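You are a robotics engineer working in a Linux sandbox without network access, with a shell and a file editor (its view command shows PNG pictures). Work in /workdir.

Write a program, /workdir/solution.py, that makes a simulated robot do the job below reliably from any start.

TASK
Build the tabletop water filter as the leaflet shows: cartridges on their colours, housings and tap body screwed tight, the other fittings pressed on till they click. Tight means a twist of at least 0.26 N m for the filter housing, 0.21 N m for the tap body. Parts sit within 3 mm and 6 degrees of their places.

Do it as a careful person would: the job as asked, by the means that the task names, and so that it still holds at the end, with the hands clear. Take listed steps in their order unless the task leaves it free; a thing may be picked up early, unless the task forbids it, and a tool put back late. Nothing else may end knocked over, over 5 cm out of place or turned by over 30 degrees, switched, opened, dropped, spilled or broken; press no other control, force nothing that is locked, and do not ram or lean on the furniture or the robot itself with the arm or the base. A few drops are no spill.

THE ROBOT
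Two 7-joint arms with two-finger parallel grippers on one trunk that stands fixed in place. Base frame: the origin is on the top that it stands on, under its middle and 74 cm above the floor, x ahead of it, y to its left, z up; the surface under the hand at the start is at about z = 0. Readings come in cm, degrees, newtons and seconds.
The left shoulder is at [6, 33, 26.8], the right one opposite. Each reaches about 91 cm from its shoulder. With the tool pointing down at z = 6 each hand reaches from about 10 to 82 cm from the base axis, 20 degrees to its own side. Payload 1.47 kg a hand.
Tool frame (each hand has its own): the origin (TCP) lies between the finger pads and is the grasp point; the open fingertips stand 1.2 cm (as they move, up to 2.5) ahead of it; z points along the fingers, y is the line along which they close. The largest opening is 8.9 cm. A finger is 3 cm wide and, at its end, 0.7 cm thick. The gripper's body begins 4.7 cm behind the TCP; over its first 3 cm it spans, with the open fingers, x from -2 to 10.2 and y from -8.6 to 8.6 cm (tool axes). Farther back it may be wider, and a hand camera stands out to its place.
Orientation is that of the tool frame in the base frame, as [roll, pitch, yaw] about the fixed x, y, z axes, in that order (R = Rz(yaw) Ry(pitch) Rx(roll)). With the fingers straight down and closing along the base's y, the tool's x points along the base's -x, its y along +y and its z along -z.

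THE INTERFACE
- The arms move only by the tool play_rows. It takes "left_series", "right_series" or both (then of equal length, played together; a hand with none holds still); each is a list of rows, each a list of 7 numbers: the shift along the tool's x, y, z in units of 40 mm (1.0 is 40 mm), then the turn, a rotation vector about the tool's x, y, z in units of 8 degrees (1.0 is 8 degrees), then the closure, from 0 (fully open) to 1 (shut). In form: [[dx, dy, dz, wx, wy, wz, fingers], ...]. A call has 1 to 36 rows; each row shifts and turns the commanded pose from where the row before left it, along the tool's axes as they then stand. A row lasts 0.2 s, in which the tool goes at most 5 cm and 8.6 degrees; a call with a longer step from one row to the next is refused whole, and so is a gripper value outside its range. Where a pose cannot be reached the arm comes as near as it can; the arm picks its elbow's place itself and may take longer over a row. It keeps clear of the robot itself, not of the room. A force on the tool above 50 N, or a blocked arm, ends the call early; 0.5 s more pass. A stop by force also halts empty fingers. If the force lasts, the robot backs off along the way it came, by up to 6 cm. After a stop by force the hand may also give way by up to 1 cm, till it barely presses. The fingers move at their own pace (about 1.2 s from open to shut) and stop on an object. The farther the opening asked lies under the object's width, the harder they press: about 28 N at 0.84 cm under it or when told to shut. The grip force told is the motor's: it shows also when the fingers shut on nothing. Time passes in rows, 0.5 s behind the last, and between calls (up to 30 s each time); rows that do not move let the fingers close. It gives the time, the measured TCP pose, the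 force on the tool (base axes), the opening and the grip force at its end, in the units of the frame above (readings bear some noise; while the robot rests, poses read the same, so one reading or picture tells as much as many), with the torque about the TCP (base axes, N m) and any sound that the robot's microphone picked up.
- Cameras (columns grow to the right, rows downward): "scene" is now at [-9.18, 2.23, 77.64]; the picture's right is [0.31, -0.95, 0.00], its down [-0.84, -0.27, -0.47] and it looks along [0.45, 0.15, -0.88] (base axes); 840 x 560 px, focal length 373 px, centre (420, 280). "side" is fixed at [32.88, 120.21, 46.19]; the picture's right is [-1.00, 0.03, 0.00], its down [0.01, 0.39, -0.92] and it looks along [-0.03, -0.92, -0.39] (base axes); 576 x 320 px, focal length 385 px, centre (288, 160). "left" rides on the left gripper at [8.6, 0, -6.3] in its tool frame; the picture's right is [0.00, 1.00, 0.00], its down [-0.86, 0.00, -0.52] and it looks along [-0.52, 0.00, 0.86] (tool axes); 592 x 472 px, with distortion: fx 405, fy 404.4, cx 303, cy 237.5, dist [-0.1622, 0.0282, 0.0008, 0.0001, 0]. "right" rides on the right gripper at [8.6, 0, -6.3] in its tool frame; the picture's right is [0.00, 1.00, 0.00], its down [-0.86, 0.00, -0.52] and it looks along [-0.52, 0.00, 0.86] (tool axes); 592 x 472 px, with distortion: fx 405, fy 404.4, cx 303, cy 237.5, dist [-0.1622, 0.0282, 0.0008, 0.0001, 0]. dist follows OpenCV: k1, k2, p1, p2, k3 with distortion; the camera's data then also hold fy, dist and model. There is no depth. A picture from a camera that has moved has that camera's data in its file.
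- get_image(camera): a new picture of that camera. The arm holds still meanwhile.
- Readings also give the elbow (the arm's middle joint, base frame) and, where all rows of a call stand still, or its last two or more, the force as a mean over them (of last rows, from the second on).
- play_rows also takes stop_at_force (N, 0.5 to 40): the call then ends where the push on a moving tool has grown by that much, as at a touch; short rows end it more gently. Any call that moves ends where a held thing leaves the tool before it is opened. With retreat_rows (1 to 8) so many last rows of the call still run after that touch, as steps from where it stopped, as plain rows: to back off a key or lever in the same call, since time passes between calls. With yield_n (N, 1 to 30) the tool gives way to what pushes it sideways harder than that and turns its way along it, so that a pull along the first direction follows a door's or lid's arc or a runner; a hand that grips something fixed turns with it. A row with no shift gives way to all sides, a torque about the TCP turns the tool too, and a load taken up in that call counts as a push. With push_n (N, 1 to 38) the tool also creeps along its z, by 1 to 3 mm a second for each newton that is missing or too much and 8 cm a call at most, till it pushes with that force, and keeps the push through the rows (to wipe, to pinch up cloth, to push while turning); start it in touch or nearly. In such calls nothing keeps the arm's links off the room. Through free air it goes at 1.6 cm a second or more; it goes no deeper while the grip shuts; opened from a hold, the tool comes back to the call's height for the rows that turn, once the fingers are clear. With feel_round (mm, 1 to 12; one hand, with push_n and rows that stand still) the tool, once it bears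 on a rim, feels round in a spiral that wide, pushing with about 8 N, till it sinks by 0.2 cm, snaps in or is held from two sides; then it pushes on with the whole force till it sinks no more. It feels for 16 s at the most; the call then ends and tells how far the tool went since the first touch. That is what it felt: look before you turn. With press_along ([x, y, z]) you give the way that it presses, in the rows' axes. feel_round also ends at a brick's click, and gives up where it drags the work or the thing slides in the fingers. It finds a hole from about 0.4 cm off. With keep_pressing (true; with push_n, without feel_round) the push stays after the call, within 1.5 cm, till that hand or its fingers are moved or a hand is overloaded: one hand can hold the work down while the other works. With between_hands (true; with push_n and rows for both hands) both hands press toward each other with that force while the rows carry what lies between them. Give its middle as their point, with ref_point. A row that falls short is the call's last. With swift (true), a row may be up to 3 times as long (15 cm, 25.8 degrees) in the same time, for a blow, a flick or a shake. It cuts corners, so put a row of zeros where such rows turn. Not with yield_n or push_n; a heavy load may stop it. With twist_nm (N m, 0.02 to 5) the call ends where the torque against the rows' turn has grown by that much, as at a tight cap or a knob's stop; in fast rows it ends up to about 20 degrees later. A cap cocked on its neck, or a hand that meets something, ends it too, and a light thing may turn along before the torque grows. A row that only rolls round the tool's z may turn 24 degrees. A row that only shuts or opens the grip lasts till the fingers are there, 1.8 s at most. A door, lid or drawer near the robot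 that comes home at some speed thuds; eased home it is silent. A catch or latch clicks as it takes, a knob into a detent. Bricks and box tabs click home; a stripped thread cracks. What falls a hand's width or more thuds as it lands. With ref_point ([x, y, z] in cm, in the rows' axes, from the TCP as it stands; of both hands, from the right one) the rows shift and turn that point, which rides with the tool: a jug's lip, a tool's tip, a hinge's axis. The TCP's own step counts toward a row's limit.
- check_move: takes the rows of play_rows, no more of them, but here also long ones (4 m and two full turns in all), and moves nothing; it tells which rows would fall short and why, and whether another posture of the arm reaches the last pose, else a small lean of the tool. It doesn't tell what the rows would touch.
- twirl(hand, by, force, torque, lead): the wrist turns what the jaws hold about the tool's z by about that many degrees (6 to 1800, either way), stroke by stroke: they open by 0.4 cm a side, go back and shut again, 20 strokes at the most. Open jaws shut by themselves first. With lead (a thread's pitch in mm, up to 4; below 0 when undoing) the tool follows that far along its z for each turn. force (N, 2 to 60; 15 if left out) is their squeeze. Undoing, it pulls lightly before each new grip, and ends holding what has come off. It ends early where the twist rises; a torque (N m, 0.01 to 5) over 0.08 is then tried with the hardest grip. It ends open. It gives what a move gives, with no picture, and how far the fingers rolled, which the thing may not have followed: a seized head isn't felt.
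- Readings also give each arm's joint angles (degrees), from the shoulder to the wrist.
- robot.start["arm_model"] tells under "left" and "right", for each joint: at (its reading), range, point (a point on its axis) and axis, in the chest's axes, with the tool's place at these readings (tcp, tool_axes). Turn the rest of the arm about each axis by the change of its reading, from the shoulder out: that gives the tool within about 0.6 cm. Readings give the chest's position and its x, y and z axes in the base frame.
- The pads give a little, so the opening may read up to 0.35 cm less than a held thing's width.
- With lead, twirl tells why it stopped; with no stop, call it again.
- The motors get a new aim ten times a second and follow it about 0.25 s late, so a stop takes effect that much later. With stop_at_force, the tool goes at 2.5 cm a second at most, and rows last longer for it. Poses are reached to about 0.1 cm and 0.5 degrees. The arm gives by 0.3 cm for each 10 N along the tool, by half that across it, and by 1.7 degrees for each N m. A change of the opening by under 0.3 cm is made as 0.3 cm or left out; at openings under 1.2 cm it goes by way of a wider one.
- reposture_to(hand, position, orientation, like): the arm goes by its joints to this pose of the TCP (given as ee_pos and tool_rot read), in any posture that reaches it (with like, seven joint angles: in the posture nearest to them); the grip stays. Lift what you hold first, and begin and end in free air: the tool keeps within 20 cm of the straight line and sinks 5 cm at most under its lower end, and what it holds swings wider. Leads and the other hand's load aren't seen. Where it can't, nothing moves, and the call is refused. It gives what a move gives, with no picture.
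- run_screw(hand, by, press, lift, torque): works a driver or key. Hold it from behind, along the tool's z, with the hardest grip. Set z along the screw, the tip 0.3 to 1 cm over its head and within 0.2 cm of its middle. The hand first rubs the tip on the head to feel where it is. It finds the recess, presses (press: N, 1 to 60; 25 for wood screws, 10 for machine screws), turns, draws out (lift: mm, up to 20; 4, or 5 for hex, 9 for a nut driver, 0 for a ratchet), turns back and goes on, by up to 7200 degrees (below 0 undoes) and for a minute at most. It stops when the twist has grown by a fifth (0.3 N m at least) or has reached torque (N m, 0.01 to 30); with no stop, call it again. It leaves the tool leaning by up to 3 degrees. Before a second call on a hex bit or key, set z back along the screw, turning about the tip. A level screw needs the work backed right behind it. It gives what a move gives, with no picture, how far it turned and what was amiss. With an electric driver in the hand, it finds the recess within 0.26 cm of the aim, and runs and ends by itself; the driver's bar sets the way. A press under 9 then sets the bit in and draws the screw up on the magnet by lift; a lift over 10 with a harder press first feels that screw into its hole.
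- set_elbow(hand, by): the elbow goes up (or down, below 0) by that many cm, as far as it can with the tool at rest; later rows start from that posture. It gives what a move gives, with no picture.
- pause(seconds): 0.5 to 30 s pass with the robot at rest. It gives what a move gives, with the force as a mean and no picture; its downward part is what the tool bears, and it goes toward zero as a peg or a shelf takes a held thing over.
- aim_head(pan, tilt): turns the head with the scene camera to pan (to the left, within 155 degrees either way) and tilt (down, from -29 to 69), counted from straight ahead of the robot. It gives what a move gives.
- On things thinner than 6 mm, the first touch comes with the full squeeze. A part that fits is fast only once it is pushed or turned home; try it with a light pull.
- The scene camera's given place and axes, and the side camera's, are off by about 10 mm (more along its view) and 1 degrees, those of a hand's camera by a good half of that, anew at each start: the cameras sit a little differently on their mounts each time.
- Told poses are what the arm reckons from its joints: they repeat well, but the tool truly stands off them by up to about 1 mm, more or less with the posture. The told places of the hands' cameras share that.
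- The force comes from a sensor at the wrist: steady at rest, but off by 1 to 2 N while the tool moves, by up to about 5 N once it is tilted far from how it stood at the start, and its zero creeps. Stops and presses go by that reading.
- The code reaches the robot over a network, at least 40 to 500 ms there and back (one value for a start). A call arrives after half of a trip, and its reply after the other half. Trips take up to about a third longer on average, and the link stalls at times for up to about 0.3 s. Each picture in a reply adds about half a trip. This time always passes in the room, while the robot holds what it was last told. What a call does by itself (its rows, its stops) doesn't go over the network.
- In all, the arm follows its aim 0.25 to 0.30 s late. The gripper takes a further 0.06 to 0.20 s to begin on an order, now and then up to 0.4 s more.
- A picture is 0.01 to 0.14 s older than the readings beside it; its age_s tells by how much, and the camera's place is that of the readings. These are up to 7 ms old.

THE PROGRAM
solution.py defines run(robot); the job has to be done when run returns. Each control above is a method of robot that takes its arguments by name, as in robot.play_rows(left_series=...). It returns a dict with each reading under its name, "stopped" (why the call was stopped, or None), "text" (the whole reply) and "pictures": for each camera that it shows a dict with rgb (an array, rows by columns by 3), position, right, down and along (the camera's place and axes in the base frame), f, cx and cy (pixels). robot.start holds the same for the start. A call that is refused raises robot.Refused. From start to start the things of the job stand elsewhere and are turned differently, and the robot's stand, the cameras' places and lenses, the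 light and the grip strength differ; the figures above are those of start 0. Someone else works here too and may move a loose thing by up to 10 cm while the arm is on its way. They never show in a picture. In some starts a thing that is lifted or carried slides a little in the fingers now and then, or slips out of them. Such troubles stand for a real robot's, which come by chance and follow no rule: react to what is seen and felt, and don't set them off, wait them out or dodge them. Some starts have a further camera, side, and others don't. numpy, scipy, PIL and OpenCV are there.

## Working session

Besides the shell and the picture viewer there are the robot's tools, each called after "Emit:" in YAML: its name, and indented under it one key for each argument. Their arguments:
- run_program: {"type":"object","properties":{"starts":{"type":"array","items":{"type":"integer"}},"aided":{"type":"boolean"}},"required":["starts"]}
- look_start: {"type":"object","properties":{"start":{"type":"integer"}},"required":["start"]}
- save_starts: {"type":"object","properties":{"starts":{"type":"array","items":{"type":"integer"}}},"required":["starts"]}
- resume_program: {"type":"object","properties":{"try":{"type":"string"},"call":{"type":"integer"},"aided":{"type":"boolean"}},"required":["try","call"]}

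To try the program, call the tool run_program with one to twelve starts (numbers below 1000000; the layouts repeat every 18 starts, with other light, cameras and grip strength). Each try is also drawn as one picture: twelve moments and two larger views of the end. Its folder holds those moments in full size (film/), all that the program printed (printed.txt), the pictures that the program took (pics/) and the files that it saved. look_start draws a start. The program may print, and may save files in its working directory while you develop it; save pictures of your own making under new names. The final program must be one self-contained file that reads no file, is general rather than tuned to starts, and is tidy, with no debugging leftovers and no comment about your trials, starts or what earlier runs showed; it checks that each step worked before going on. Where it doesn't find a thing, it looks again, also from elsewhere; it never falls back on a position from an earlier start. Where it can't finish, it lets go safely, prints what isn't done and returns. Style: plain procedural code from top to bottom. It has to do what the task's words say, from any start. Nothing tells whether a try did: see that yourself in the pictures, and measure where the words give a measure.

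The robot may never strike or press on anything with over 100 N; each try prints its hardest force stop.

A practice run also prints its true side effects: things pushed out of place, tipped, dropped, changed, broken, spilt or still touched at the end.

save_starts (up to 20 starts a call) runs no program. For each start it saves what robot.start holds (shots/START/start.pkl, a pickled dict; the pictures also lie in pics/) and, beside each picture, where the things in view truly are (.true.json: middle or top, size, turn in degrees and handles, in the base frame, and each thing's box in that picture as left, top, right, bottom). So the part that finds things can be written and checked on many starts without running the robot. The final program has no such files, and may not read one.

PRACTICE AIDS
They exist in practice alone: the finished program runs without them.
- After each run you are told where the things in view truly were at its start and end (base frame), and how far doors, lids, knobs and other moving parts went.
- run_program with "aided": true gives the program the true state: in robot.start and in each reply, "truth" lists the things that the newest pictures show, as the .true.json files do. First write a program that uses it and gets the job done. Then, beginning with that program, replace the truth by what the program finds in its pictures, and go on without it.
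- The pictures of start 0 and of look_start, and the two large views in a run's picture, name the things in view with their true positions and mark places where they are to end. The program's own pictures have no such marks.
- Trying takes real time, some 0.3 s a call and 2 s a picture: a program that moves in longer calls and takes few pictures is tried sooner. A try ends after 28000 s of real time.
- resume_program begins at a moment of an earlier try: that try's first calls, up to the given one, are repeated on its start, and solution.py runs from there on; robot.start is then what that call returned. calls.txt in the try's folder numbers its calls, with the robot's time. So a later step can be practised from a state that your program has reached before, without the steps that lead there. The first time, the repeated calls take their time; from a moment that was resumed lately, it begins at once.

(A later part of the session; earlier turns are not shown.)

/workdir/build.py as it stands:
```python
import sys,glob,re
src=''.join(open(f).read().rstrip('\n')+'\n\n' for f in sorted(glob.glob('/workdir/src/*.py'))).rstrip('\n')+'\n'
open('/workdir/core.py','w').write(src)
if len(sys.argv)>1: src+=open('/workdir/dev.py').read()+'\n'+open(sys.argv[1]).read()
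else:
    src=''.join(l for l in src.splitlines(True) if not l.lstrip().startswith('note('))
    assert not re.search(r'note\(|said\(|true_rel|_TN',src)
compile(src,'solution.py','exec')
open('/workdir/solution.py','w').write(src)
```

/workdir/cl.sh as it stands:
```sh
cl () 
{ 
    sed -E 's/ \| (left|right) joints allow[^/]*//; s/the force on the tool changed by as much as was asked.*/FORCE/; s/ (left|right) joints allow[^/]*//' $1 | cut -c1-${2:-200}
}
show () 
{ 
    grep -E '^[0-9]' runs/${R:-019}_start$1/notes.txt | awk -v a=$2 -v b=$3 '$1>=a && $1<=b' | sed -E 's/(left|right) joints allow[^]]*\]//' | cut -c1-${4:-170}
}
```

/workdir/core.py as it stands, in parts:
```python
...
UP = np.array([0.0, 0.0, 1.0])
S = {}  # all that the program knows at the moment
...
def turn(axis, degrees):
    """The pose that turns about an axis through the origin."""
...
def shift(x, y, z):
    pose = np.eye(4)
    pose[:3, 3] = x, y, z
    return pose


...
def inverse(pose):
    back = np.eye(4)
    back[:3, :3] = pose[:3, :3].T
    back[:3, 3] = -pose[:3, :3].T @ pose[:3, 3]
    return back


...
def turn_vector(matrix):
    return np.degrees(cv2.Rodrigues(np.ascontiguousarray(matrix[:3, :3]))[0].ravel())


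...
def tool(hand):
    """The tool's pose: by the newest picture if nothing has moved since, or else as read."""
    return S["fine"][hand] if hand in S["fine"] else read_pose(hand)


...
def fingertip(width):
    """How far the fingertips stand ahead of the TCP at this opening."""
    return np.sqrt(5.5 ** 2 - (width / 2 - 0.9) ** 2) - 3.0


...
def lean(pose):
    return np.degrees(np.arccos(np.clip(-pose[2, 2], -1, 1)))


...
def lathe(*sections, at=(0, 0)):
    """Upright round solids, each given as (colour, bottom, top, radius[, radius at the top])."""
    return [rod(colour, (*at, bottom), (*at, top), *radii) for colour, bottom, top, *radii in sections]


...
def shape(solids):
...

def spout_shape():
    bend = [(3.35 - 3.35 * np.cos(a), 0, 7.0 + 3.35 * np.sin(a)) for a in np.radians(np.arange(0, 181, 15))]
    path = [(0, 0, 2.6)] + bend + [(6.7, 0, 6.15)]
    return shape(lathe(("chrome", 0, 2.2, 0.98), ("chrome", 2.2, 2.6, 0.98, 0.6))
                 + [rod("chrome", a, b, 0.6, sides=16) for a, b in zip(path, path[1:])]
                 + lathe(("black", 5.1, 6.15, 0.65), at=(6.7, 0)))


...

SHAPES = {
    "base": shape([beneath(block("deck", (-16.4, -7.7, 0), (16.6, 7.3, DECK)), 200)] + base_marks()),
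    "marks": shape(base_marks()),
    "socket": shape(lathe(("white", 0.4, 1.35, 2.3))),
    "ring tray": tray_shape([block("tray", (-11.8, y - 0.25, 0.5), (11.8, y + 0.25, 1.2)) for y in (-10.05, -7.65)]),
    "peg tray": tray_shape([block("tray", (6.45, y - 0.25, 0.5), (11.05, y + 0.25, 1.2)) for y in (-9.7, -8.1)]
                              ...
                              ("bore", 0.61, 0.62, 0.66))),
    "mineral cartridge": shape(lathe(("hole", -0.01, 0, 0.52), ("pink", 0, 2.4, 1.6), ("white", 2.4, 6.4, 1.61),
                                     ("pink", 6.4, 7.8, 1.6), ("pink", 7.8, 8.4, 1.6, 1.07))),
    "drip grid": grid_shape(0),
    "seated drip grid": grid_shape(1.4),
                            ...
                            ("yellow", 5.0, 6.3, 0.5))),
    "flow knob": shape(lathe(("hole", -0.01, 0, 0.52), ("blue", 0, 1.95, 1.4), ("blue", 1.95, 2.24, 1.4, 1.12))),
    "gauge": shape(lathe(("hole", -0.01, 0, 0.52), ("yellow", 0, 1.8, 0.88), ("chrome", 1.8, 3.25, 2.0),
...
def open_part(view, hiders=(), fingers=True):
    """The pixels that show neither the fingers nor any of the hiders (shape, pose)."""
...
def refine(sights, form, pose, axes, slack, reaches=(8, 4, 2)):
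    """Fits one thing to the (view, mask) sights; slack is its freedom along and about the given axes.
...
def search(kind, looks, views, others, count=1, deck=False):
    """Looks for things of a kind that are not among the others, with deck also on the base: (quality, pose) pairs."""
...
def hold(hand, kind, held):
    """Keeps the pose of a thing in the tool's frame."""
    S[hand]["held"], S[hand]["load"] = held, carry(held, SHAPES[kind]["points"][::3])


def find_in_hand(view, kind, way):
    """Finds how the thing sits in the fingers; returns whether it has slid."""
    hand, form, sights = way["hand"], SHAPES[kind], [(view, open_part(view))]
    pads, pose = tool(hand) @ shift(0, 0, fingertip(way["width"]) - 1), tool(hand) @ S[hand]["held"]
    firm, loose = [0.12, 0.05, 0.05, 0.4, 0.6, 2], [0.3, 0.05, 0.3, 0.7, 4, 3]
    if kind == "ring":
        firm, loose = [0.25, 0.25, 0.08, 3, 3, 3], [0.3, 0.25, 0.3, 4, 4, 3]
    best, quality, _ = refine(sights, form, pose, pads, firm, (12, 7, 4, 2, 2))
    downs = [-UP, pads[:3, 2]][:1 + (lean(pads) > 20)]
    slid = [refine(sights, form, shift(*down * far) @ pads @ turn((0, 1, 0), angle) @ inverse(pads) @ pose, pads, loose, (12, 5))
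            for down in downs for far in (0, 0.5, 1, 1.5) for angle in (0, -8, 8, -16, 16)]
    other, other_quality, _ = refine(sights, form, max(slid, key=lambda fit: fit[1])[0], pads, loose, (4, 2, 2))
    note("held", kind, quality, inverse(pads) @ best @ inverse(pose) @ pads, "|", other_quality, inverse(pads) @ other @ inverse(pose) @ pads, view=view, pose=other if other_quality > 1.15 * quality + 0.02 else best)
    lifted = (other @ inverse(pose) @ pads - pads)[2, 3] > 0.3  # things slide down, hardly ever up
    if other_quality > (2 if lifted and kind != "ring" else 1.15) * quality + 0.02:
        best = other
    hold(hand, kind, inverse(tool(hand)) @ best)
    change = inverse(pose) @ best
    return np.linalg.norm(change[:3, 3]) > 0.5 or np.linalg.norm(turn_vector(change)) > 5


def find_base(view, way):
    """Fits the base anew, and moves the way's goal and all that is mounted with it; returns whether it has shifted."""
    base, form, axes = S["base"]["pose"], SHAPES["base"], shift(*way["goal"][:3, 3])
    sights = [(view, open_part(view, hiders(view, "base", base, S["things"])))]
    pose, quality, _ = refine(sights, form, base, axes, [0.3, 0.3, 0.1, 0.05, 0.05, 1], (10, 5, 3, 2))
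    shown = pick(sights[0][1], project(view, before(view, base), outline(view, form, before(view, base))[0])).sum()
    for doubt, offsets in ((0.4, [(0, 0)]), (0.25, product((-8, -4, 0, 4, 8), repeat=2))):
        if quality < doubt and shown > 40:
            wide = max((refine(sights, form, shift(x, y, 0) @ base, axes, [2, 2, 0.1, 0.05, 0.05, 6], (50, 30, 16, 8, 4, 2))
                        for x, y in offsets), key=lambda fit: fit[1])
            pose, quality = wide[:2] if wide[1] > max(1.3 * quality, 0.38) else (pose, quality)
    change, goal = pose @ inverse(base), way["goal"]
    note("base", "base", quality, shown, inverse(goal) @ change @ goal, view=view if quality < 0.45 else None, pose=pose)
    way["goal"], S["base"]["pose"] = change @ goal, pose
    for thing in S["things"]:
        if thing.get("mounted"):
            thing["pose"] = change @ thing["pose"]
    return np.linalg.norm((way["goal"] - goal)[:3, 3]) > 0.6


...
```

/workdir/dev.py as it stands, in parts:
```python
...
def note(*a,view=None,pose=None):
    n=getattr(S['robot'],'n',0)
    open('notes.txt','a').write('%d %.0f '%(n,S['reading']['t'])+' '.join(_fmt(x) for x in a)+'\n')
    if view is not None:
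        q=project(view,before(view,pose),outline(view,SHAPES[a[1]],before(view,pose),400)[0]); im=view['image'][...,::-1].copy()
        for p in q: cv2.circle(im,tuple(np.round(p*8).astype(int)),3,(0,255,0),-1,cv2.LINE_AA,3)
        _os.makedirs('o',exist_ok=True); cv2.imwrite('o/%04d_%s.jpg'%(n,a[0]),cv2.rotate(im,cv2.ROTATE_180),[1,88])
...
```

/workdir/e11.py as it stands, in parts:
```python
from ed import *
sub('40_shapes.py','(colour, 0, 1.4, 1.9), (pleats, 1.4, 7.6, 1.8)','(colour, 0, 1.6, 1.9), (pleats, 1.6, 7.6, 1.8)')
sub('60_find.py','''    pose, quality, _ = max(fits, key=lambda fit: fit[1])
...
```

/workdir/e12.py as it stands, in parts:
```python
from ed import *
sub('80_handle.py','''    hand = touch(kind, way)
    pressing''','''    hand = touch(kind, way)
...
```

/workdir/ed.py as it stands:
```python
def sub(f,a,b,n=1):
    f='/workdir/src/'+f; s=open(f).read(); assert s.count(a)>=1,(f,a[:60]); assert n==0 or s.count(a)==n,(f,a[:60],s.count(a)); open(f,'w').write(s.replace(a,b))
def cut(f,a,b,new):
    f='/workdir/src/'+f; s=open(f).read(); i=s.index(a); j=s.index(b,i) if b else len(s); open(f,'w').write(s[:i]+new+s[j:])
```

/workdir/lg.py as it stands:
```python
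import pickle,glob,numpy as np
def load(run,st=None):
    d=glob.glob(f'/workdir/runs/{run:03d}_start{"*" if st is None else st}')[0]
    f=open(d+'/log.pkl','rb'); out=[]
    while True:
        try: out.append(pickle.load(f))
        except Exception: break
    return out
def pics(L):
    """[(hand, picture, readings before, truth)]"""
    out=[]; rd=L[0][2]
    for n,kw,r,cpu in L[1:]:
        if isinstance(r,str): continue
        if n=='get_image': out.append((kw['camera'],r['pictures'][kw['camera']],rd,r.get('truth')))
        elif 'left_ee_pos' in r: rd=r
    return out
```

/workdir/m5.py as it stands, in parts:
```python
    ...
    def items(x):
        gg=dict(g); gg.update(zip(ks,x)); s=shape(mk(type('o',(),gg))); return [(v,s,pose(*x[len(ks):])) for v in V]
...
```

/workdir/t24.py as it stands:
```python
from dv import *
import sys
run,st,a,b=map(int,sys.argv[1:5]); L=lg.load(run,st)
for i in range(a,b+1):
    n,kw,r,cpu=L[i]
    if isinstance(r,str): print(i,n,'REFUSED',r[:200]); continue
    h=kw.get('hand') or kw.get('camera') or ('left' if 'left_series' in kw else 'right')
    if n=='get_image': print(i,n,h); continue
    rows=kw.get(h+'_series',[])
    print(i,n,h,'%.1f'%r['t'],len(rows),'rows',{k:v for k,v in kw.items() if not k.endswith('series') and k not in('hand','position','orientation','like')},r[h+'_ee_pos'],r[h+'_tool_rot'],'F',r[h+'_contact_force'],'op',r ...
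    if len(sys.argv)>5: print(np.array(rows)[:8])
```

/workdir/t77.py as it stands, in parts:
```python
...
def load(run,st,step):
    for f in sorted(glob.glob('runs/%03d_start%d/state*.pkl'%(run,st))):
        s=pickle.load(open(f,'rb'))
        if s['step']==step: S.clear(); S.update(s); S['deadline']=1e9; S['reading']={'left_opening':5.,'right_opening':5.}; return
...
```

View /workdir/v/a.jpg

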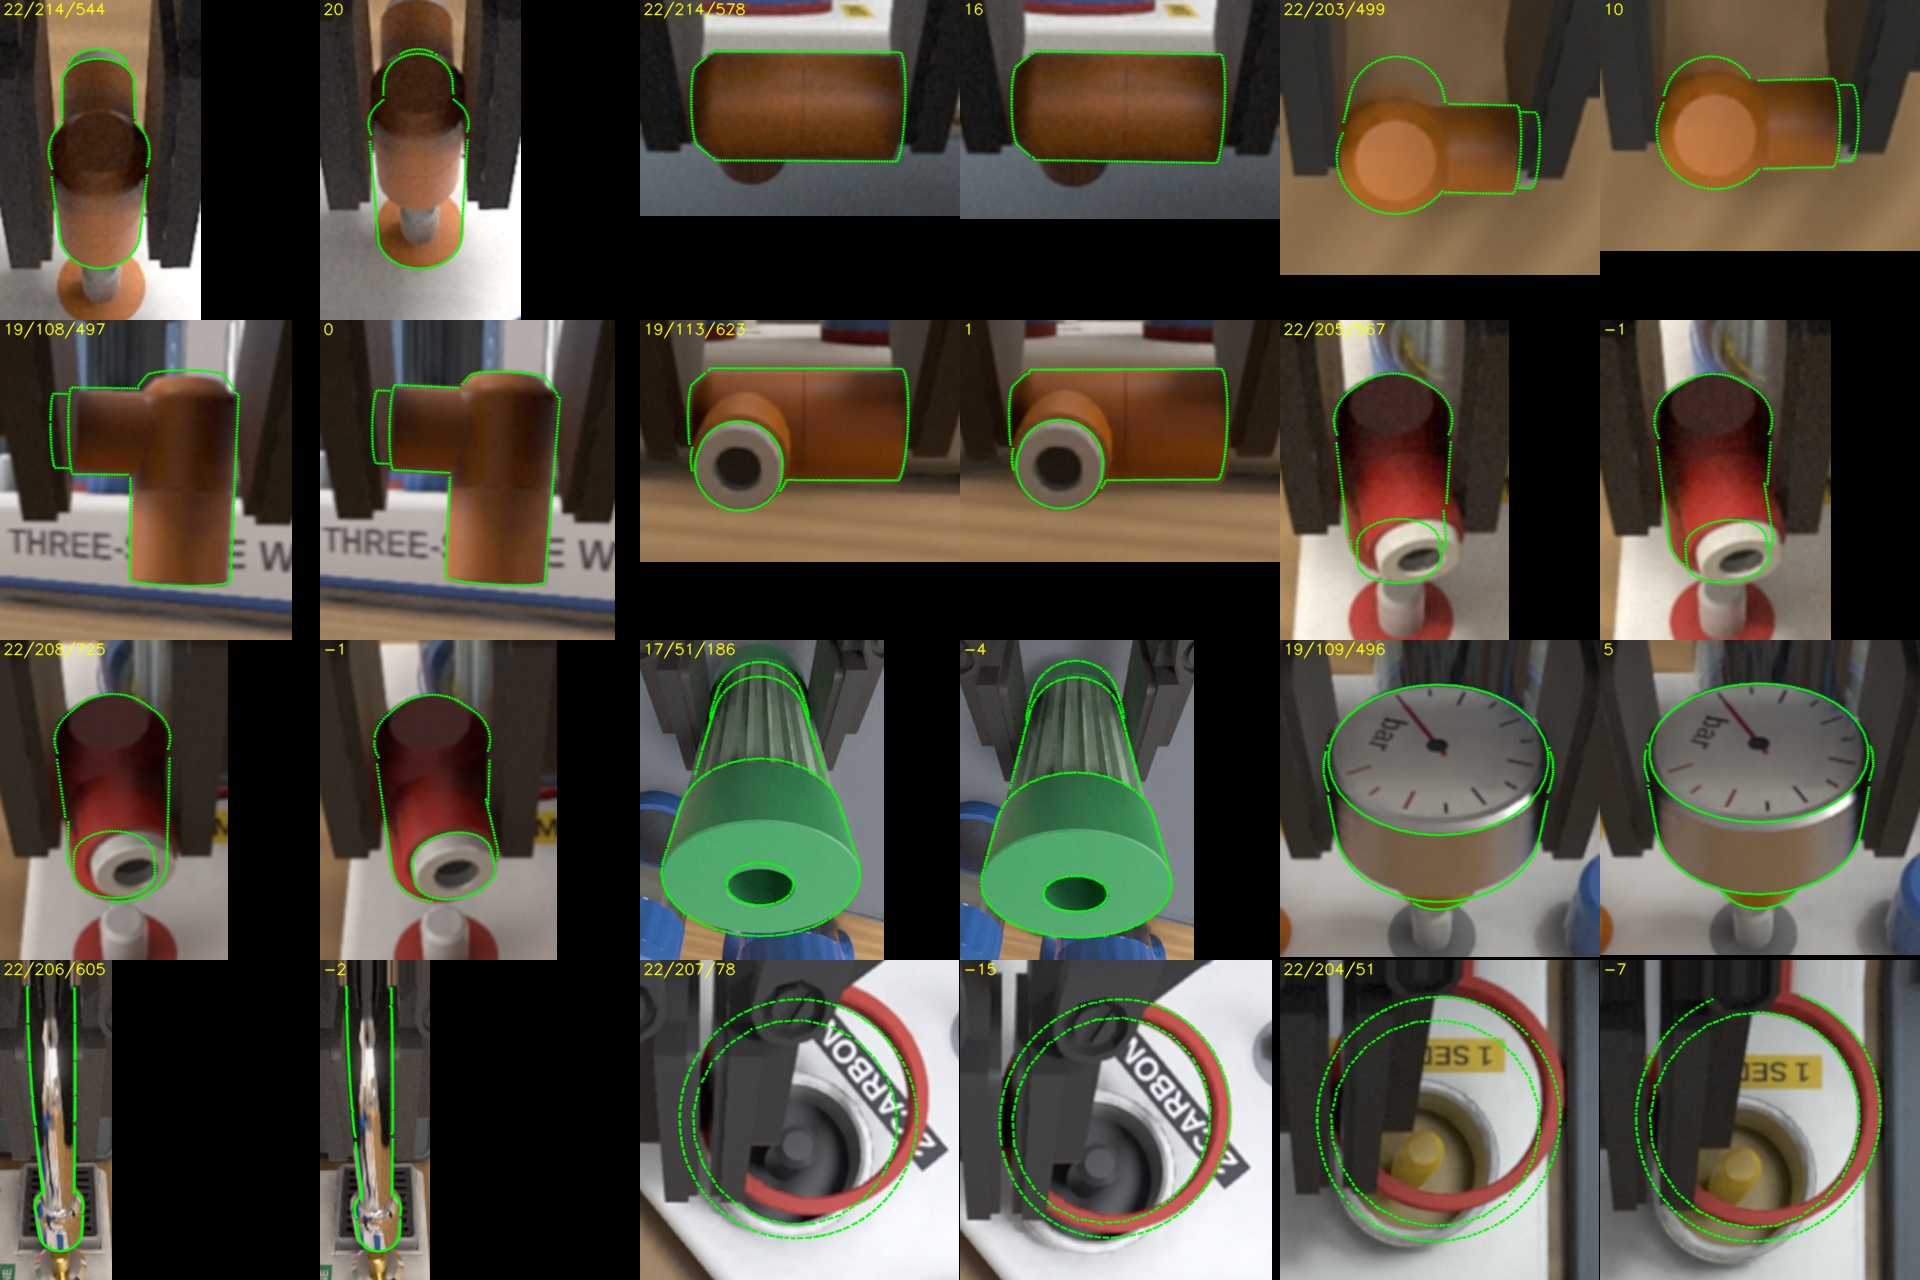

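```bash
cd /workdir; python3 build.py x/a.py; cp core.py w/core_old.py; python3 - <<'E'
from ed import *
cut('80_handle.py','def find_in_hand','def find_base','''def find_in_hand(view, kind, way):
    """Finds how the thing sits in the fingers; returns whether it has slid."""
    hand, form, sights = way["hand"], SHAPES.get("held " + kind, SHAPES[kind]), [(view, open_part(view))]
    pads, pose = tool(hand) @ shift(0, 0, fingertip(way["width"]) - 1), tool(hand) @ S[hand]["held"]
    firm, loose = [0.12, 0.05, 0.05, 0.4, 0.6, 2], [0.3, 0.05, 0.3, 0.7, 4, 3]
    if kind == "ring":
        firm, loose = [0.25, 0.25, 0.08, 3, 3, 3], [0.3, 0.25, 0.3, 4, 4, 3]

    def merit(result):
        """A fit counts for less the farther it is swung, and if it is lifted: things slide down, hardly ever up."""
        moved = result[0] @ inverse(pose)
        lifted = kind != "ring" and (moved @ pads - pads)[2, 3] > 0.3
        return result[1] / (1 + abs(turn_vector(moved) @ pads[:3, 1]) / 80) / (1.75 if lifted else 1)

    best, quality, _ = refine(sights, form, pose, pads, firm, (12, 7, 4, 2, 2))
    downs = [-UP, pads[:3, 2]][:1 + (lean(pads) > 20)]
    slides = [shift(*down * far) @ pads @ turn((0, 1, 0), angle) @ inverse(pads)
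              for down in downs for far in (0, 0.5, 1, 1.5) for angle in (0, -8, 8, -16, 16)]
    rough = max((refine(sights, form, slid @ pose, pads, loose, (12, 5)) for slid in slides), key=merit)
    other = refine(sights, form, rough[0], pads, loose, (4, 2, 2))
    note("held", kind, quality, inverse(pads) @ best @ inverse(pose) @ pads, "|", merit(other), inverse(pads) @ other[0] @ inverse(pose) @ pads, view=view, pose=other[0] if merit(other) > 1.15 * quality + 0.02 else best)
    if merit(other) > 1.15 * quality + 0.02:
        best = other[0]
    hold(hand, kind, inverse(tool(hand)) @ best)
    change = inverse(pose) @ best
    return np.linalg.norm(change[:3, 3]) > 0.5 or np.linalg.norm(turn_vector(change)) > 5


''')
sub('40_shapes.py','''def spout_shape():''','''def mineral_shape(*top):
    return shape(lathe(("hole", -0.01, 0, 0.52), ("pink", 0, 2.4, 1.6), ("white", 2.4, 6.4, 1.61),
                       ("pink", 6.4, 7.8, 1.6), ("pink", 7.8, 8.4, 1.6, 1.07), *top))


def knob_shape(side, *top):
    return shape(lathe(("hole", -0.01, 0, 0.52), (side, 0, 1.95, 1.4), ("blue", 1.95, 2.24, 1.4, 1.12), *top))


def spout_shape():''')
cut('40_shapes.py','    "mineral cartridge": shape(','    "drip grid"','''    "mineral cartridge": mineral_shape(),
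    "held mineral cartridge": mineral_shape(("face", 8.4, 8.41, 1.07)),
''')
cut('40_shapes.py','    "flow knob": shape(','    "gauge"','''    "flow knob": knob_shape("blue"),
    "held flow knob": knob_shape("ribs", ("face", 2.24, 2.25, 1.12)),
''')
sub('40_shapes.py','SHAPES = {\n','SHAPES = {  # a held thing is seen from so near that more of its edges show\n')
E
python3 build.py x/a.py; cat > t91.py <<'E'
# old and new in-hand fit, with true and with simulated slides
import sys,glob,pickle,numpy as np,cv2,copy
cv2.setNumThreads(1)
which=sys.argv[1]; kinds=sys.argv[2].split(',') if len(sys.argv)>2 else None
G={'__name__':'m'}; exec(open('w/core_old.py' if which=='old' else 'core.py').read(),G); G['note']=lambda *a,**k:None
globals().update({k:v for k,v in G.items() if not k.startswith('__')})
if which=='ka': SHAPES['held flow knob']=knob_shape('ribs')
out=[]
for f in sorted(glob.glob('w/held/*.pkl')):
    last=None
    for e in pickle.load(open(f,'rb')):
        kind,way,view=e['kind'],e['way'],e['view']; h=way['hand']; again=last is not None and e['n']-last[0]<=8 and last[1]==kind; last=e['n'],kind
        if again or kinds and kind.split()[0] not in kinds: continue
        T=e['tool']; S['fine']={h:T}; rng=np.random.default_rng(e['st']*1000+e['n']); pads=T@shift(0,0,fingertip(way['width'])-1); pose=T@e['arm']['held']; row=[]
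        for k in range(2):
            S[h]=copy.deepcopy(e['arm'])
            slide_=np.eye(4) if k==0 else shift(0,0,-rng.uniform(.2,.9))@pads@turn((0,1,0),rng.uniform(-12,12))@inverse(pads)
            S[h]['held']=inverse(T)@inverse(slide_)@pose
            find_in_hand(view,kind,way); d=inverse(pose)@T@S[h]['held']
            row.append((np.hypot(*d[:2,3]),d[2,3],np.degrees(np.arccos(min(d[2,2],1)))))
        out.append(((e['run'],e['st'],e['n']),kind,lean(T),row))
pickle.dump(out,open('w/sl_%s.pkl'%which,'wb'))
E
export OMP_NUM_THREADS=1 OPENBLAS_NUM_THREADS=1; timeout 560 python3 t91.py old & timeout 560 python3 t91.py new; wait; python3 t91.py ka flow; cat > t92.py <<'E'
import pickle,numpy as np,sys
D={n:pickle.load(open('w/sl_%s.pkl'%n,'rb')) for n in sys.argv[1:]}
for kind in sorted({r[1] for r in D[sys.argv[1]]}):
    for n,R in D.items():
        a=np.array([r[3] for r in R if r[1]==kind])
        if len(a): print(kind[:14].ljust(14),n.ljust(4),len(a),' | '.join('xy>.2:%2d z>.3:%2d tilt>5:%2d >12:%2d'%((a[:,k,0]>.2).sum(),(abs(a[:,k,1])>.3).sum(),(a[:,k,2]>5).sum(),(a[:,k,2]>12).sum()) for k in (0,1)))
E
python3 t92.py old new ka
```

```text
black cartridg old  24 xy>.2: 0 z>.3: 0 tilt>5: 0 >12: 0 | xy>.2: 0 z>.3: 0 tilt>5: 0 >12: 0
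black cartridg new  24 xy>.2: 0 z>.3: 0 tilt>5: 0 >12: 0 | xy>.2: 0 z>.3: 0 tilt>5: 0 >12: 0
drip grid      old  24 xy>.2: 0 z>.3: 0 tilt>5: 0 >12: 0 | xy>.2: 1 z>.3: 0 tilt>5: 0 >12: 0
drip grid      new  24 xy>.2: 0 z>.3: 0 tilt>5: 0 >12: 0 | xy>.2: 1 z>.3: 0 tilt>5: 1 >12: 0
drip well      old  29 xy>.2: 0 z>.3: 0 tilt>5: 0 >12: 0 | xy>.2: 5 z>.3: 4 tilt>5: 3 >12: 1
drip well      new  29 xy>.2: 0 z>.3: 0 tilt>5: 0 >12: 0 | xy>.2: 4 z>.3: 3 tilt>5: 4 >12: 2
flow knob      old  25 xy>.2:10 z>.3: 9 tilt>5: 9 >12: 4 | xy>.2:14 z>.3:11 tilt>5:12 >12: 5
flow knob      new  25 xy>.2: 0 z>.3: 0 tilt>5: 0 >12: 0 | xy>.2: 8 z>.3:10 tilt>5: 5 >12: 0
flow knob      ka   25 xy>.2: 0 z>.3: 0 tilt>5: 0 >12: 0 | xy>.2: 5 z>.3: 9 tilt>5: 5 >12: 0
gauge          old  24 xy>.2: 1 z>.3: 0 tilt>5: 0 >12: 0 | xy>.2: 5 z>.3: 2 tilt>5: 2 >12: 0
gauge          new  24 xy>.2: 1 z>.3: 0 tilt>5: 0 >12: 0 | xy>.2: 7 z>.3: 2 tilt>5: 3 >12: 0
green cartridg old  26 xy>.2: 1 z>.3: 0 tilt>5: 0 >12: 0 | xy>.2: 1 z>.3: 0 tilt>5: 0 >12: 0
green cartridg new  26 xy>.2: 1 z>.3: 0 tilt>5: 0 >12: 0 | xy>.2: 1 z>.3: 0 tilt>5: 0 >12: 0
housing        old  112 xy>.2: 1 z>.3: 0 tilt>5: 0 >12: 0 | xy>.2:12 z>.3:14 tilt>5: 4 >12: 2
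housing        new  112 xy>.2: 2 z>.3: 0 tilt>5: 0 >12: 0 | xy>.2:12 z>.3:16 tilt>5: 5 >12: 0
mineral cartri old  55 xy>.2: 6 z>.3: 2 tilt>5: 3 >12: 2 | xy>.2:12 z>.3: 8 tilt>5: 7 >12: 6
mineral cartri new  55 xy>.2: 0 z>.3: 0 tilt>5: 0 >12: 0 | xy>.2: 5 z>.3: 0 tilt>5: 1 >12: 0
orange elbow   old  68 xy>.2: 5 z>.3: 0 tilt>5: 2 >12: 1 | xy>.2:15 z>.3: 2 tilt>5: 5 >12: 2
orange elbow   new  68 xy>.2: 4 z>.3: 0 tilt>5: 1 >12: 0 | xy>.2:11 z>.3: 2 tilt>5: 2 >12: 0
red elbow      old  76 xy>.2: 1 z>.3: 0 tilt>5: 0 >12: 0 | xy>.2: 8 z>.3: 0 tilt>5: 3 >12: 0
red elbow      new  76 xy>.2: 1 z>.3: 0 tilt>5: 0 >12: 0 | xy>.2:13 z>.3: 1 tilt>5: 7 >12: 1
ring           old  78 xy>.2:25 z>.3: 3 tilt>5:12 >12: 1 | xy>.2:30 z>.3:24 tilt>5:17 >12: 0
ring           new  78 xy>.2:25 z>.3: 1 tilt>5:11 >12: 0 | xy>.2:31 z>.3:25 tilt>5:17 >12: 0
spout          old  22 xy>.2: 2 z>.3: 0 tilt>5: 1 >12: 0 | xy>.2:17 z>.3:16 tilt>5: 1 >12: 0
spout          new  22 xy>.2: 2 z>.3: 0 tilt>5: 0 >12: 0 | xy>.2:18 z>.3:16 tilt>5: 2 >12: 0
tap body       old  57 xy>.2: 0 z>.3: 0 tilt>5: 0 >12: 0 | xy>.2: 3 z>.3: 3 tilt>5: 1 >12: 1
tap body       new  57 xy>.2: 0 z>.3: 0 tilt>5: 0 >12: 0 | xy>.2: 3 z>.3: 3 tilt>5: 1 >12: 0
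tap washer     old  25 xy>.2: 2 z>.3: 1 tilt>5: 0 >12: 0 | xy>.2: 2 z>.3: 1 tilt>5: 0 >12: 0
tap washer     new  25 xy>.2: 2 z>.3: 1 tilt>5: 0 >12: 0 | xy>.2: 3 z>.3: 1 tilt>5: 0 >12: 0
yellow cartrid old  26 xy>.2: 0 z>.3: 0 tilt>5: 0 >12: 0 | xy>.2: 0 z>.3: 0 tilt>5: 0 >12: 0
yellow cartrid new  26 xy>.2: 0 z>.3: 0 tilt>5: 0 >12: 0 | xy>.2: 0 z>.3: 0 tilt>5: 0 >12: 0
```

```bash
cd /workdir; python3 - <<'E'
from ed import *
sub('40_shapes.py','''def knob_shape(side, *top):
    return shape(lathe(("hole", -0.01, 0, 0.52), (side, 0, 1.95, 1.4), ("blue", 1.95, 2.24, 1.4, 1.12), *top))''','''def knob_shape(side):
    return shape(lathe(("hole", -0.01, 0, 0.52), (side, 0, 1.95, 1.4), ("blue", 1.95, 2.24, 1.4, 1.12)))''')
sub('40_shapes.py','knob_shape("ribs", ("face", 2.24, 2.25, 1.12))','knob_shape("ribs")')
E
for d in runs/022_start*; do echo "== $d"; grep -E "^[0-9]+ [0-9]+ (TROUBLE|LOST|MOVED|ERROR)" $d/notes.txt | cut -c1-110; done
```

```text
== runs/022_start198
105 220 LOST it is not where it was right joints allow a turn about the tool's z of: [310.0, -180.0]
251 564 LOST it is not where it was left joints allow a turn about the tool's z of: [140.0, -210.0]
349 793 LOST it is not where it was right joints allow a turn about the tool's z of: [200.0, -180.0]
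375 862 TROUBLE there is no free way for the right hand 
398 916 LOST it is not where it was right joints allow a turn about the tool's z of: [170.0, -60.0]
== runs/022_start203
587 1253 TROUBLE there is no free way for the left hand left joints allow a turn about the tool's z of: [220.0
== runs/022_start204
179 384 LOST it is not where it was left joints allow a turn about the tool's z of: [200.0, -190.0]
490 1068 TROUBLE the flow knob has slid in the fingers left joints allow a turn about the tool's z of: [280.0,
600 1299 LOST it has slipped out of the fingers left joints allow a turn about the tool's z of: [180.0, -170.0
== runs/022_start205
122 252 LOST it has slipped out of the fingers heard: thud / stopped (left hand): the held thing left the tool
253 568 MOVED drip well
470 980 LOST it has slipped out of the fingers right joints allow a turn about the tool's z of: [310.0, -130.0
611 1255 LOST it has slipped out of the fingers heard: thud / stopped (right hand): the held thing left the to
== runs/022_start206
== runs/022_start207
60 137 LOST it is not where it was left joints allow a turn about the tool's z of: [170.0, -250.0]
281 586 TROUBLE the fingers met something beside the tap washer left joints allow a turn about the tool's z of
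430 874 TROUBLE the spot for the tap body is not free left joints allow a turn about the tool's z of: [30.0, -
551 1102 LOST it is not where it was left joints allow a turn about the tool's z of: [220.0, -200.0] / hardest
624 1250 MOVED red elbow
== runs/022_start208
234 495 TROUBLE the fingers met something beside the housing left joints allow a turn about the tool's z of: [
376 786 LOST it has slipped out of the fingers right joints allow a turn about the tool's z of: [140.0, -210.0
489 984 TROUBLE the fingers did not get the tap body right joints allow a turn about the tool's z of: [330.0, 
493 995 LOST it is not where it was right joints allow a turn about the tool's z of: [100.0, -360.0]
== runs/022_start209
442 980 LOST it is not where it was left joints allow a turn about the tool's z of: [210.0, -190.0]
== runs/022_start211
295 655 LOST it is not where it was left joints allow a turn about the tool's z of: [310.0, -60.0]
317 701 LOST it is not where it was left joints allow a turn about the tool's z of: [220.0, -180.0]
349 764 LOST it is not where it was left joints allow a turn about the tool's z of: [220.0, -230.0]
474 1005 TROUBLE the flow knob has slid in the fingers right joints allow a turn about the tool's z of: [220.0
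== runs/022_start213
== runs/022_start214
74 144 TROUBLE the ring has slid in the fingers left joints allow a turn about the tool's z of: [170.0, -180.0
516 1000 LOST it has slipped out of the fingers left joints allow a turn about the tool's z of: [20.0, -330.0]
544 1060 TROUBLE the orange elbow has slid in the fingers right joints allow a turn about the tool's z of: [90
562 1094 LOST it is not where it was left joints allow a turn about the tool's z of: [150.0, -210.0]
569 1110 MOVED orange elbow
579 1127 TROUBLE the spot for the orange elbow is not free left joints allow a turn about the tool's z of: [20
== runs/022_start215
```

```bash
cd /workdir; . ./cl.sh; export R=022; show 207 274 292 140; echo; show 207 415 442 140; echo; show 207 545 556 140;  echo; show 208 226 242 140; echo; show 208 366 392 140 | head -20; echo; show 208 478 505 140
```

```text
276 574 base base 0.63 64 [0.01 0.09 -0.03 0 0 -0.18]
276 574 after housing 0.74 [-0.03 0.09 0.24 1.07 -0.09 -0.29] true None
276 574 PLAN tap washer left True 10.0 10.1 3.80 0.80 [21.2 -35.8 1.20]
280 583 see tap washer 0.65 [0.04 0.03 0.01 0.04 0.01 -0.01] 1
281 586 down tap washer 0.24 [0.22 0.08 -0.20 0.08 0.03 -0.33] None
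281 586 TROUBLE the fingers met something beside the tap washer 
282 587 PLAN tap washer left True 9.98 9.87 3.80 0.80 [21.2 -35.7 1.21]
286 597 see tap washer 0.50 [-0.25 -0.33 0 0.05 0.03 1.53] 1
287 600 down tap washer -0.05 [0.18 -0.03 0.02 0.03 0.25 0.10] None
288 602 grip tap washer 3.76 27.2
291 610 held tap washer 0.69 [-0.04 -0.01 0.02 -0.02 0.24 -0.20] | 0.70 [-0.05 -0.01 0.03 -0.09 0.23 -0.45]
291 610 base base 0.64 138 [-0.15 -0.16 0.04 0 -0.02 0.13]
292 614 touch tap washer -0.06 [0.22 -0.02] [-0.20 0.20 -0.10 -0.03 -0.04 -0.01] 

423 859 see tap body 0.46 [-0.03 -0.17 -0.37 -0.10 0.16 -0.01] 1
424 862 down tap body -0.08 [0.24 -0.02 -0.01 0.11 -0.04 -0.27] None
425 863 grip tap body 2.81 27.6
429 871 held tap body 0.40 [0.01 0 0.01 0 0.49 -0.13] | 0.40 [0.01 0 0.01 0 0.62 -0.12]
430 874 set tap body 1.36
430 874 TROUBLE the spot for the tap body is not free  / the left forearm leant on something, up to 52 N / hardest press of base, trunk or a
434 879 held tap body 0.39 [0 0 0 0 0.07 0.06] | 0.39 [0 0 0 0 0.12 0.06]
435 882 set tap body 1.42
437 884 PLAN tap body right True 0 0.13 2.80 0.80 [33.1 -25.9 0.51]

551 1102 see orange elbow 0.07 [0.03 -0.27 1.11 -4.84 -0.50 -0.03] 1
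551 1102 LOST it is not where it was  / hardest press of base, trunk or arm so far: 53 N / stops so far: 2
555 1111 finds orange elbow [[0.72 [8.49 -8.19 0.80] 0.02] [0.36 [8.66 -9.00 1.52] -1.00]]
555 1111 PLAN orange elbow left False 30.0 60.0 2.80 0.80 [7.51 -6.67 0.92]

226 485 twist 0.05 -22.2 
227 486 twist 0.58 -24.0 
231 489 base base 0.66 65 [0 0.02 0 0 0 0.04]
231 489 after housing 0.68 [0.02 0.01 0.06 0.39 -0.35 -0.79] true None
231 489 PLAN housing left False 20.0 70.0 5.60 0.80 [38.4 27.7 3.30]
233 493 see housing 0.51 [-0.11 -0.42 -0.08 -0.29 0.35 0.01] 1
234 495 down housing 5.68 [-1.91 -0.01 -5.35 -0.08 0.25 0.06] stopped in row 4 (left hand): the force on the tool changed by as much as was 
234 495 TROUBLE the fingers met something beside the housing  / stopped in row 4 (left hand): the force on the tool changed by as much as wa
235 496 PLAN housing left False 20.4 70.0 5.60 0.80 [38.0 27.8 3.41]
237 498 see housing 0.53 [-0.02 -0.01 -0.04 0.01 0.05 0.01] 1
238 502 down housing -0.03 [0.06 0 0.01 0.23 0.31 -0.13] None
239 504 grip housing 5.53 26.0
241 510 held housing 0.49 [0.01 -0.01 0.02 -0.02 -0.17 -0.26] | 0.49 [0.01 -0.01 0.02 -0.06 -0.18 -0.25]
242 513 set housing 0.09

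366 767 touch drip grid 0.01 [0.05 0.07] [-0.20 0.10 1.00 -0.05 -0.02 -0.01] 
369 770 base base 0.70 90 [-0.01 0.04 0.01 0 0 -0.02]
371 773 after drip grid 0.65 [-0.04 -0.06 -0.06 0.01 -0.55 0.01] true None
371 773 PLAN tap body right False 0 0 2.80 0.80 [49.1 -20.2 1.40]
373 780 see tap body 0.51 [0 0.08 0.08 0.82 0.04 -0.01] 1
374 783 down tap body 0.01 [-0.01 -0.07 -0.01 -0.21 -0.04 -0.05] None
375 784 grip tap body 2.75 27.8
376 786 LOST it has slipped out of the fingers  / heard: thud / stopped in row 6 (right hand): the held thing left the tool; the commanded p
380 791 finds tap body [[0.31 [29.7 -18.2 1.69] 0.01] [0.24 [38.7 -18.7 2.82] 0.03] [0.44 [30.2 -17.9 5.13] -0.05] [0.30 [39.5 -17.2 6.39] 0
384 801 finds tap body [[0.22 [40.2 0.13 1.23] -0.05] [0.21 [32.2 -21.7 1.99] 0] [0.28 [38.9 0.59 5.53] 0.45] [0.21 [31.4 -23.0 0.71] 0.20]]
388 812 finds tap body [[0.22 [35.2 -18.7 1.09] -0.03] [0.21 [40.1 0.19 1.14] -0.05] [0.26 [35.1 -18.6 4.13] -0.03] [0.28 [41.0 0.71 5.71] 0

481 963 finds tap body [[0.36 [51.9 -65.5 2.78] -0.12] [0.27 [42.9 -4.72 0.45] 0.01] [0.24 [42.9 -4.88 0.38] 0]]
481 963 PLAN tap body right False 51.8 45.0 2.80 0.80 [55.0 -65.6 3.15]
487 979 see tap body 0.33 [-0.06 -0.50 -0.35 -1.65 0.06 -0.20] 1
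488 982 down tap body -0.13 [-0.15 0.05 0.02 -0.01 -0.11 0.25] None
489 984 grip tap body 0 20.5
489 984 TROUBLE the fingers did not get the tap body 
491 987 PLAN tap body right False 36.8 60.0 2.80 0.80 [55.4 -65.1 3.23]
493 995 see tap body 0.11 [0.25 0.40 0.06 1.87 -0.03 0.22] 1
493 995 LOST it is not where it was 
498 1006 finds tap body [[0.29 [44.2 -65.5 2.39] 0] [0.25 [39.5 -65.5 2.38] 0.04]]
502 1014 finds tap body [[0.24 [46.2 -47.1 1.21] 0.03] [0.15 [44.5 -65.4 1.60] -0.04] [0.23 [45.4 -47.4 3.58] 0.65]]
```

```bash
cd /workdir; cat > t93.py <<'E'
import lg,glob,re,sys
for d in sorted(glob.glob('runs/0[12][0-9]_start*')):
    r,st=int(d[5:8]),int(d.split('start')[1])
    if r<int(sys.argv[1]): continue
    try: L=lg.load(r,st)
    except Exception: continue
    last=''
    for i,(n,kw,rep,_) in enumerate(L):
        if isinstance(rep,str) or 'text' not in rep: continue
        m=[l for l in rep['text'].split('\n') if re.search('leant|struck|rammed|bump',l)]
        if m: print(r,st,i,n,m[0][:150])
        m=[l for l in rep['text'].split('\n') if re.search('hardest',l)]
        if m: last=m[0]
    if last: print('   ',r,st,last[:100])
E
python3 t93.py 16; python3 t24.py 22 207 425 437 | cut -c1-200; tail -5 runs/022_start207/printed.txt | cut -c1-300
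```

```text
19 117 579 play_rows the left forearm leant on something, up to 52 N
19 117 580 play_rows the left forearm leant on something, up to 5 N
19 117 584 play_rows the left forearm leant on something, up to 52 N
19 117 585 play_rows the left forearm leant on something, up to 5 N
19 117 586 play_rows the left forearm leant on something, up to 5 N
    19 117 hardest press of base, trunk or arm so far: 52 N
22 203 368 play_rows the right forearm leant on something, up to 26 N
22 203 369 play_rows the right forearm leant on something, up to 28 N
22 203 370 play_rows the right forearm leant on something, up to 26 N
22 207 430 play_rows the left forearm leant on something, up to 52 N
22 207 431 play_rows the left forearm leant on something, up to 5 N
22 207 435 play_rows the left forearm leant on something, up to 53 N
22 207 436 play_rows the left forearm leant on something, up to 5 N
22 207 437 play_rows the left forearm leant on something, up to 5 N
    22 207 hardest press of base, trunk or arm so far: 53 N
425 play_rows left 863.2 1 rows {} [31.8, -25.36, 3.63] [-179.8, 20.2, 0.1] F [-0.2, 0.7, 0.2] op 2.81 27.6  
426 play_rows left 864.8 4 rows {} [31.81, -25.29, 16.19] [-179.8, 20.2, 0.1] F [0.0, 0.6, -0.6] op 2.76 28.0  
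427 reposture_to left 869.3 0 rows {} [32.6, -23.75, 16.4] [180.0, -70.0, -120.2] F [0.0, 0.0, -1.1] op 2.76 27.7  
428 play_rows left 870.7 4 rows {} [32.63, -23.81, 6.29] [179.8, -69.9, -119.5] F [0.0, 0.1, -1.3] op 2.76 27.8  
429 get_image left
430 play_rows left 874.1 12 rows {'stop_at_force': 4} [33.98, -24.31, 5.22] [-172.1, -69.8, -127.2] F [-0.2, 0.1, -1.1] op 2.76 28.0  stopped in row 12 (left hand): the arm was blocked (forearm on som
431 play_rows left 876.5 9 rows {'stop_at_force': 10} [33.87, -24.29, 6.48] [-172.3, -69.8, -127.0] F [-0.1, -0.1, -1.3] op 2.76 27.8  
432 play_rows left 877.4 1 rows {} [33.92, -24.22, 9.48] [-172.3, -69.8, -127.1] F [0.1, -0.2, -1.4] op 2.76 27.9  
433 play_rows left 878.8 3 rows {} [32.59, -23.8, 6.34] [-179.8, -69.7, -120.5] F [-0.1, -0.2, -1.4] op 2.76 27.8  
434 get_image left
435 play_rows left 882.3 12 rows {'stop_at_force': 4} [33.93, -24.37, 5.29] [-172.7, -69.7, -126.3] F [-0.2, 0.0, -1.3] op 2.76 27.9  stopped in row 12 (left hand): the arm was blocked (forearm on som
436 play_rows left 883.2 1 rows {} [33.91, -24.37, 5.32] [-172.5, -69.7, -126.3] F [-0.4, 0.0, -0.2] op 3.44 0.0  
437 play_rows left 884.2 2 rows {} [33.76, -24.28, 12.1] [-173.1, -69.6, -125.8] F [-0.3, -0.1, -0.8] op 3.44 0.0  
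Looking for the ring, because it is not where it was.
Trying anew, because the fingers met something beside the tap washer.
Trying anew, because the spot for the tap body is not free.
Looking for the orange elbow, because it is not where it was.
1385 2765 108
```

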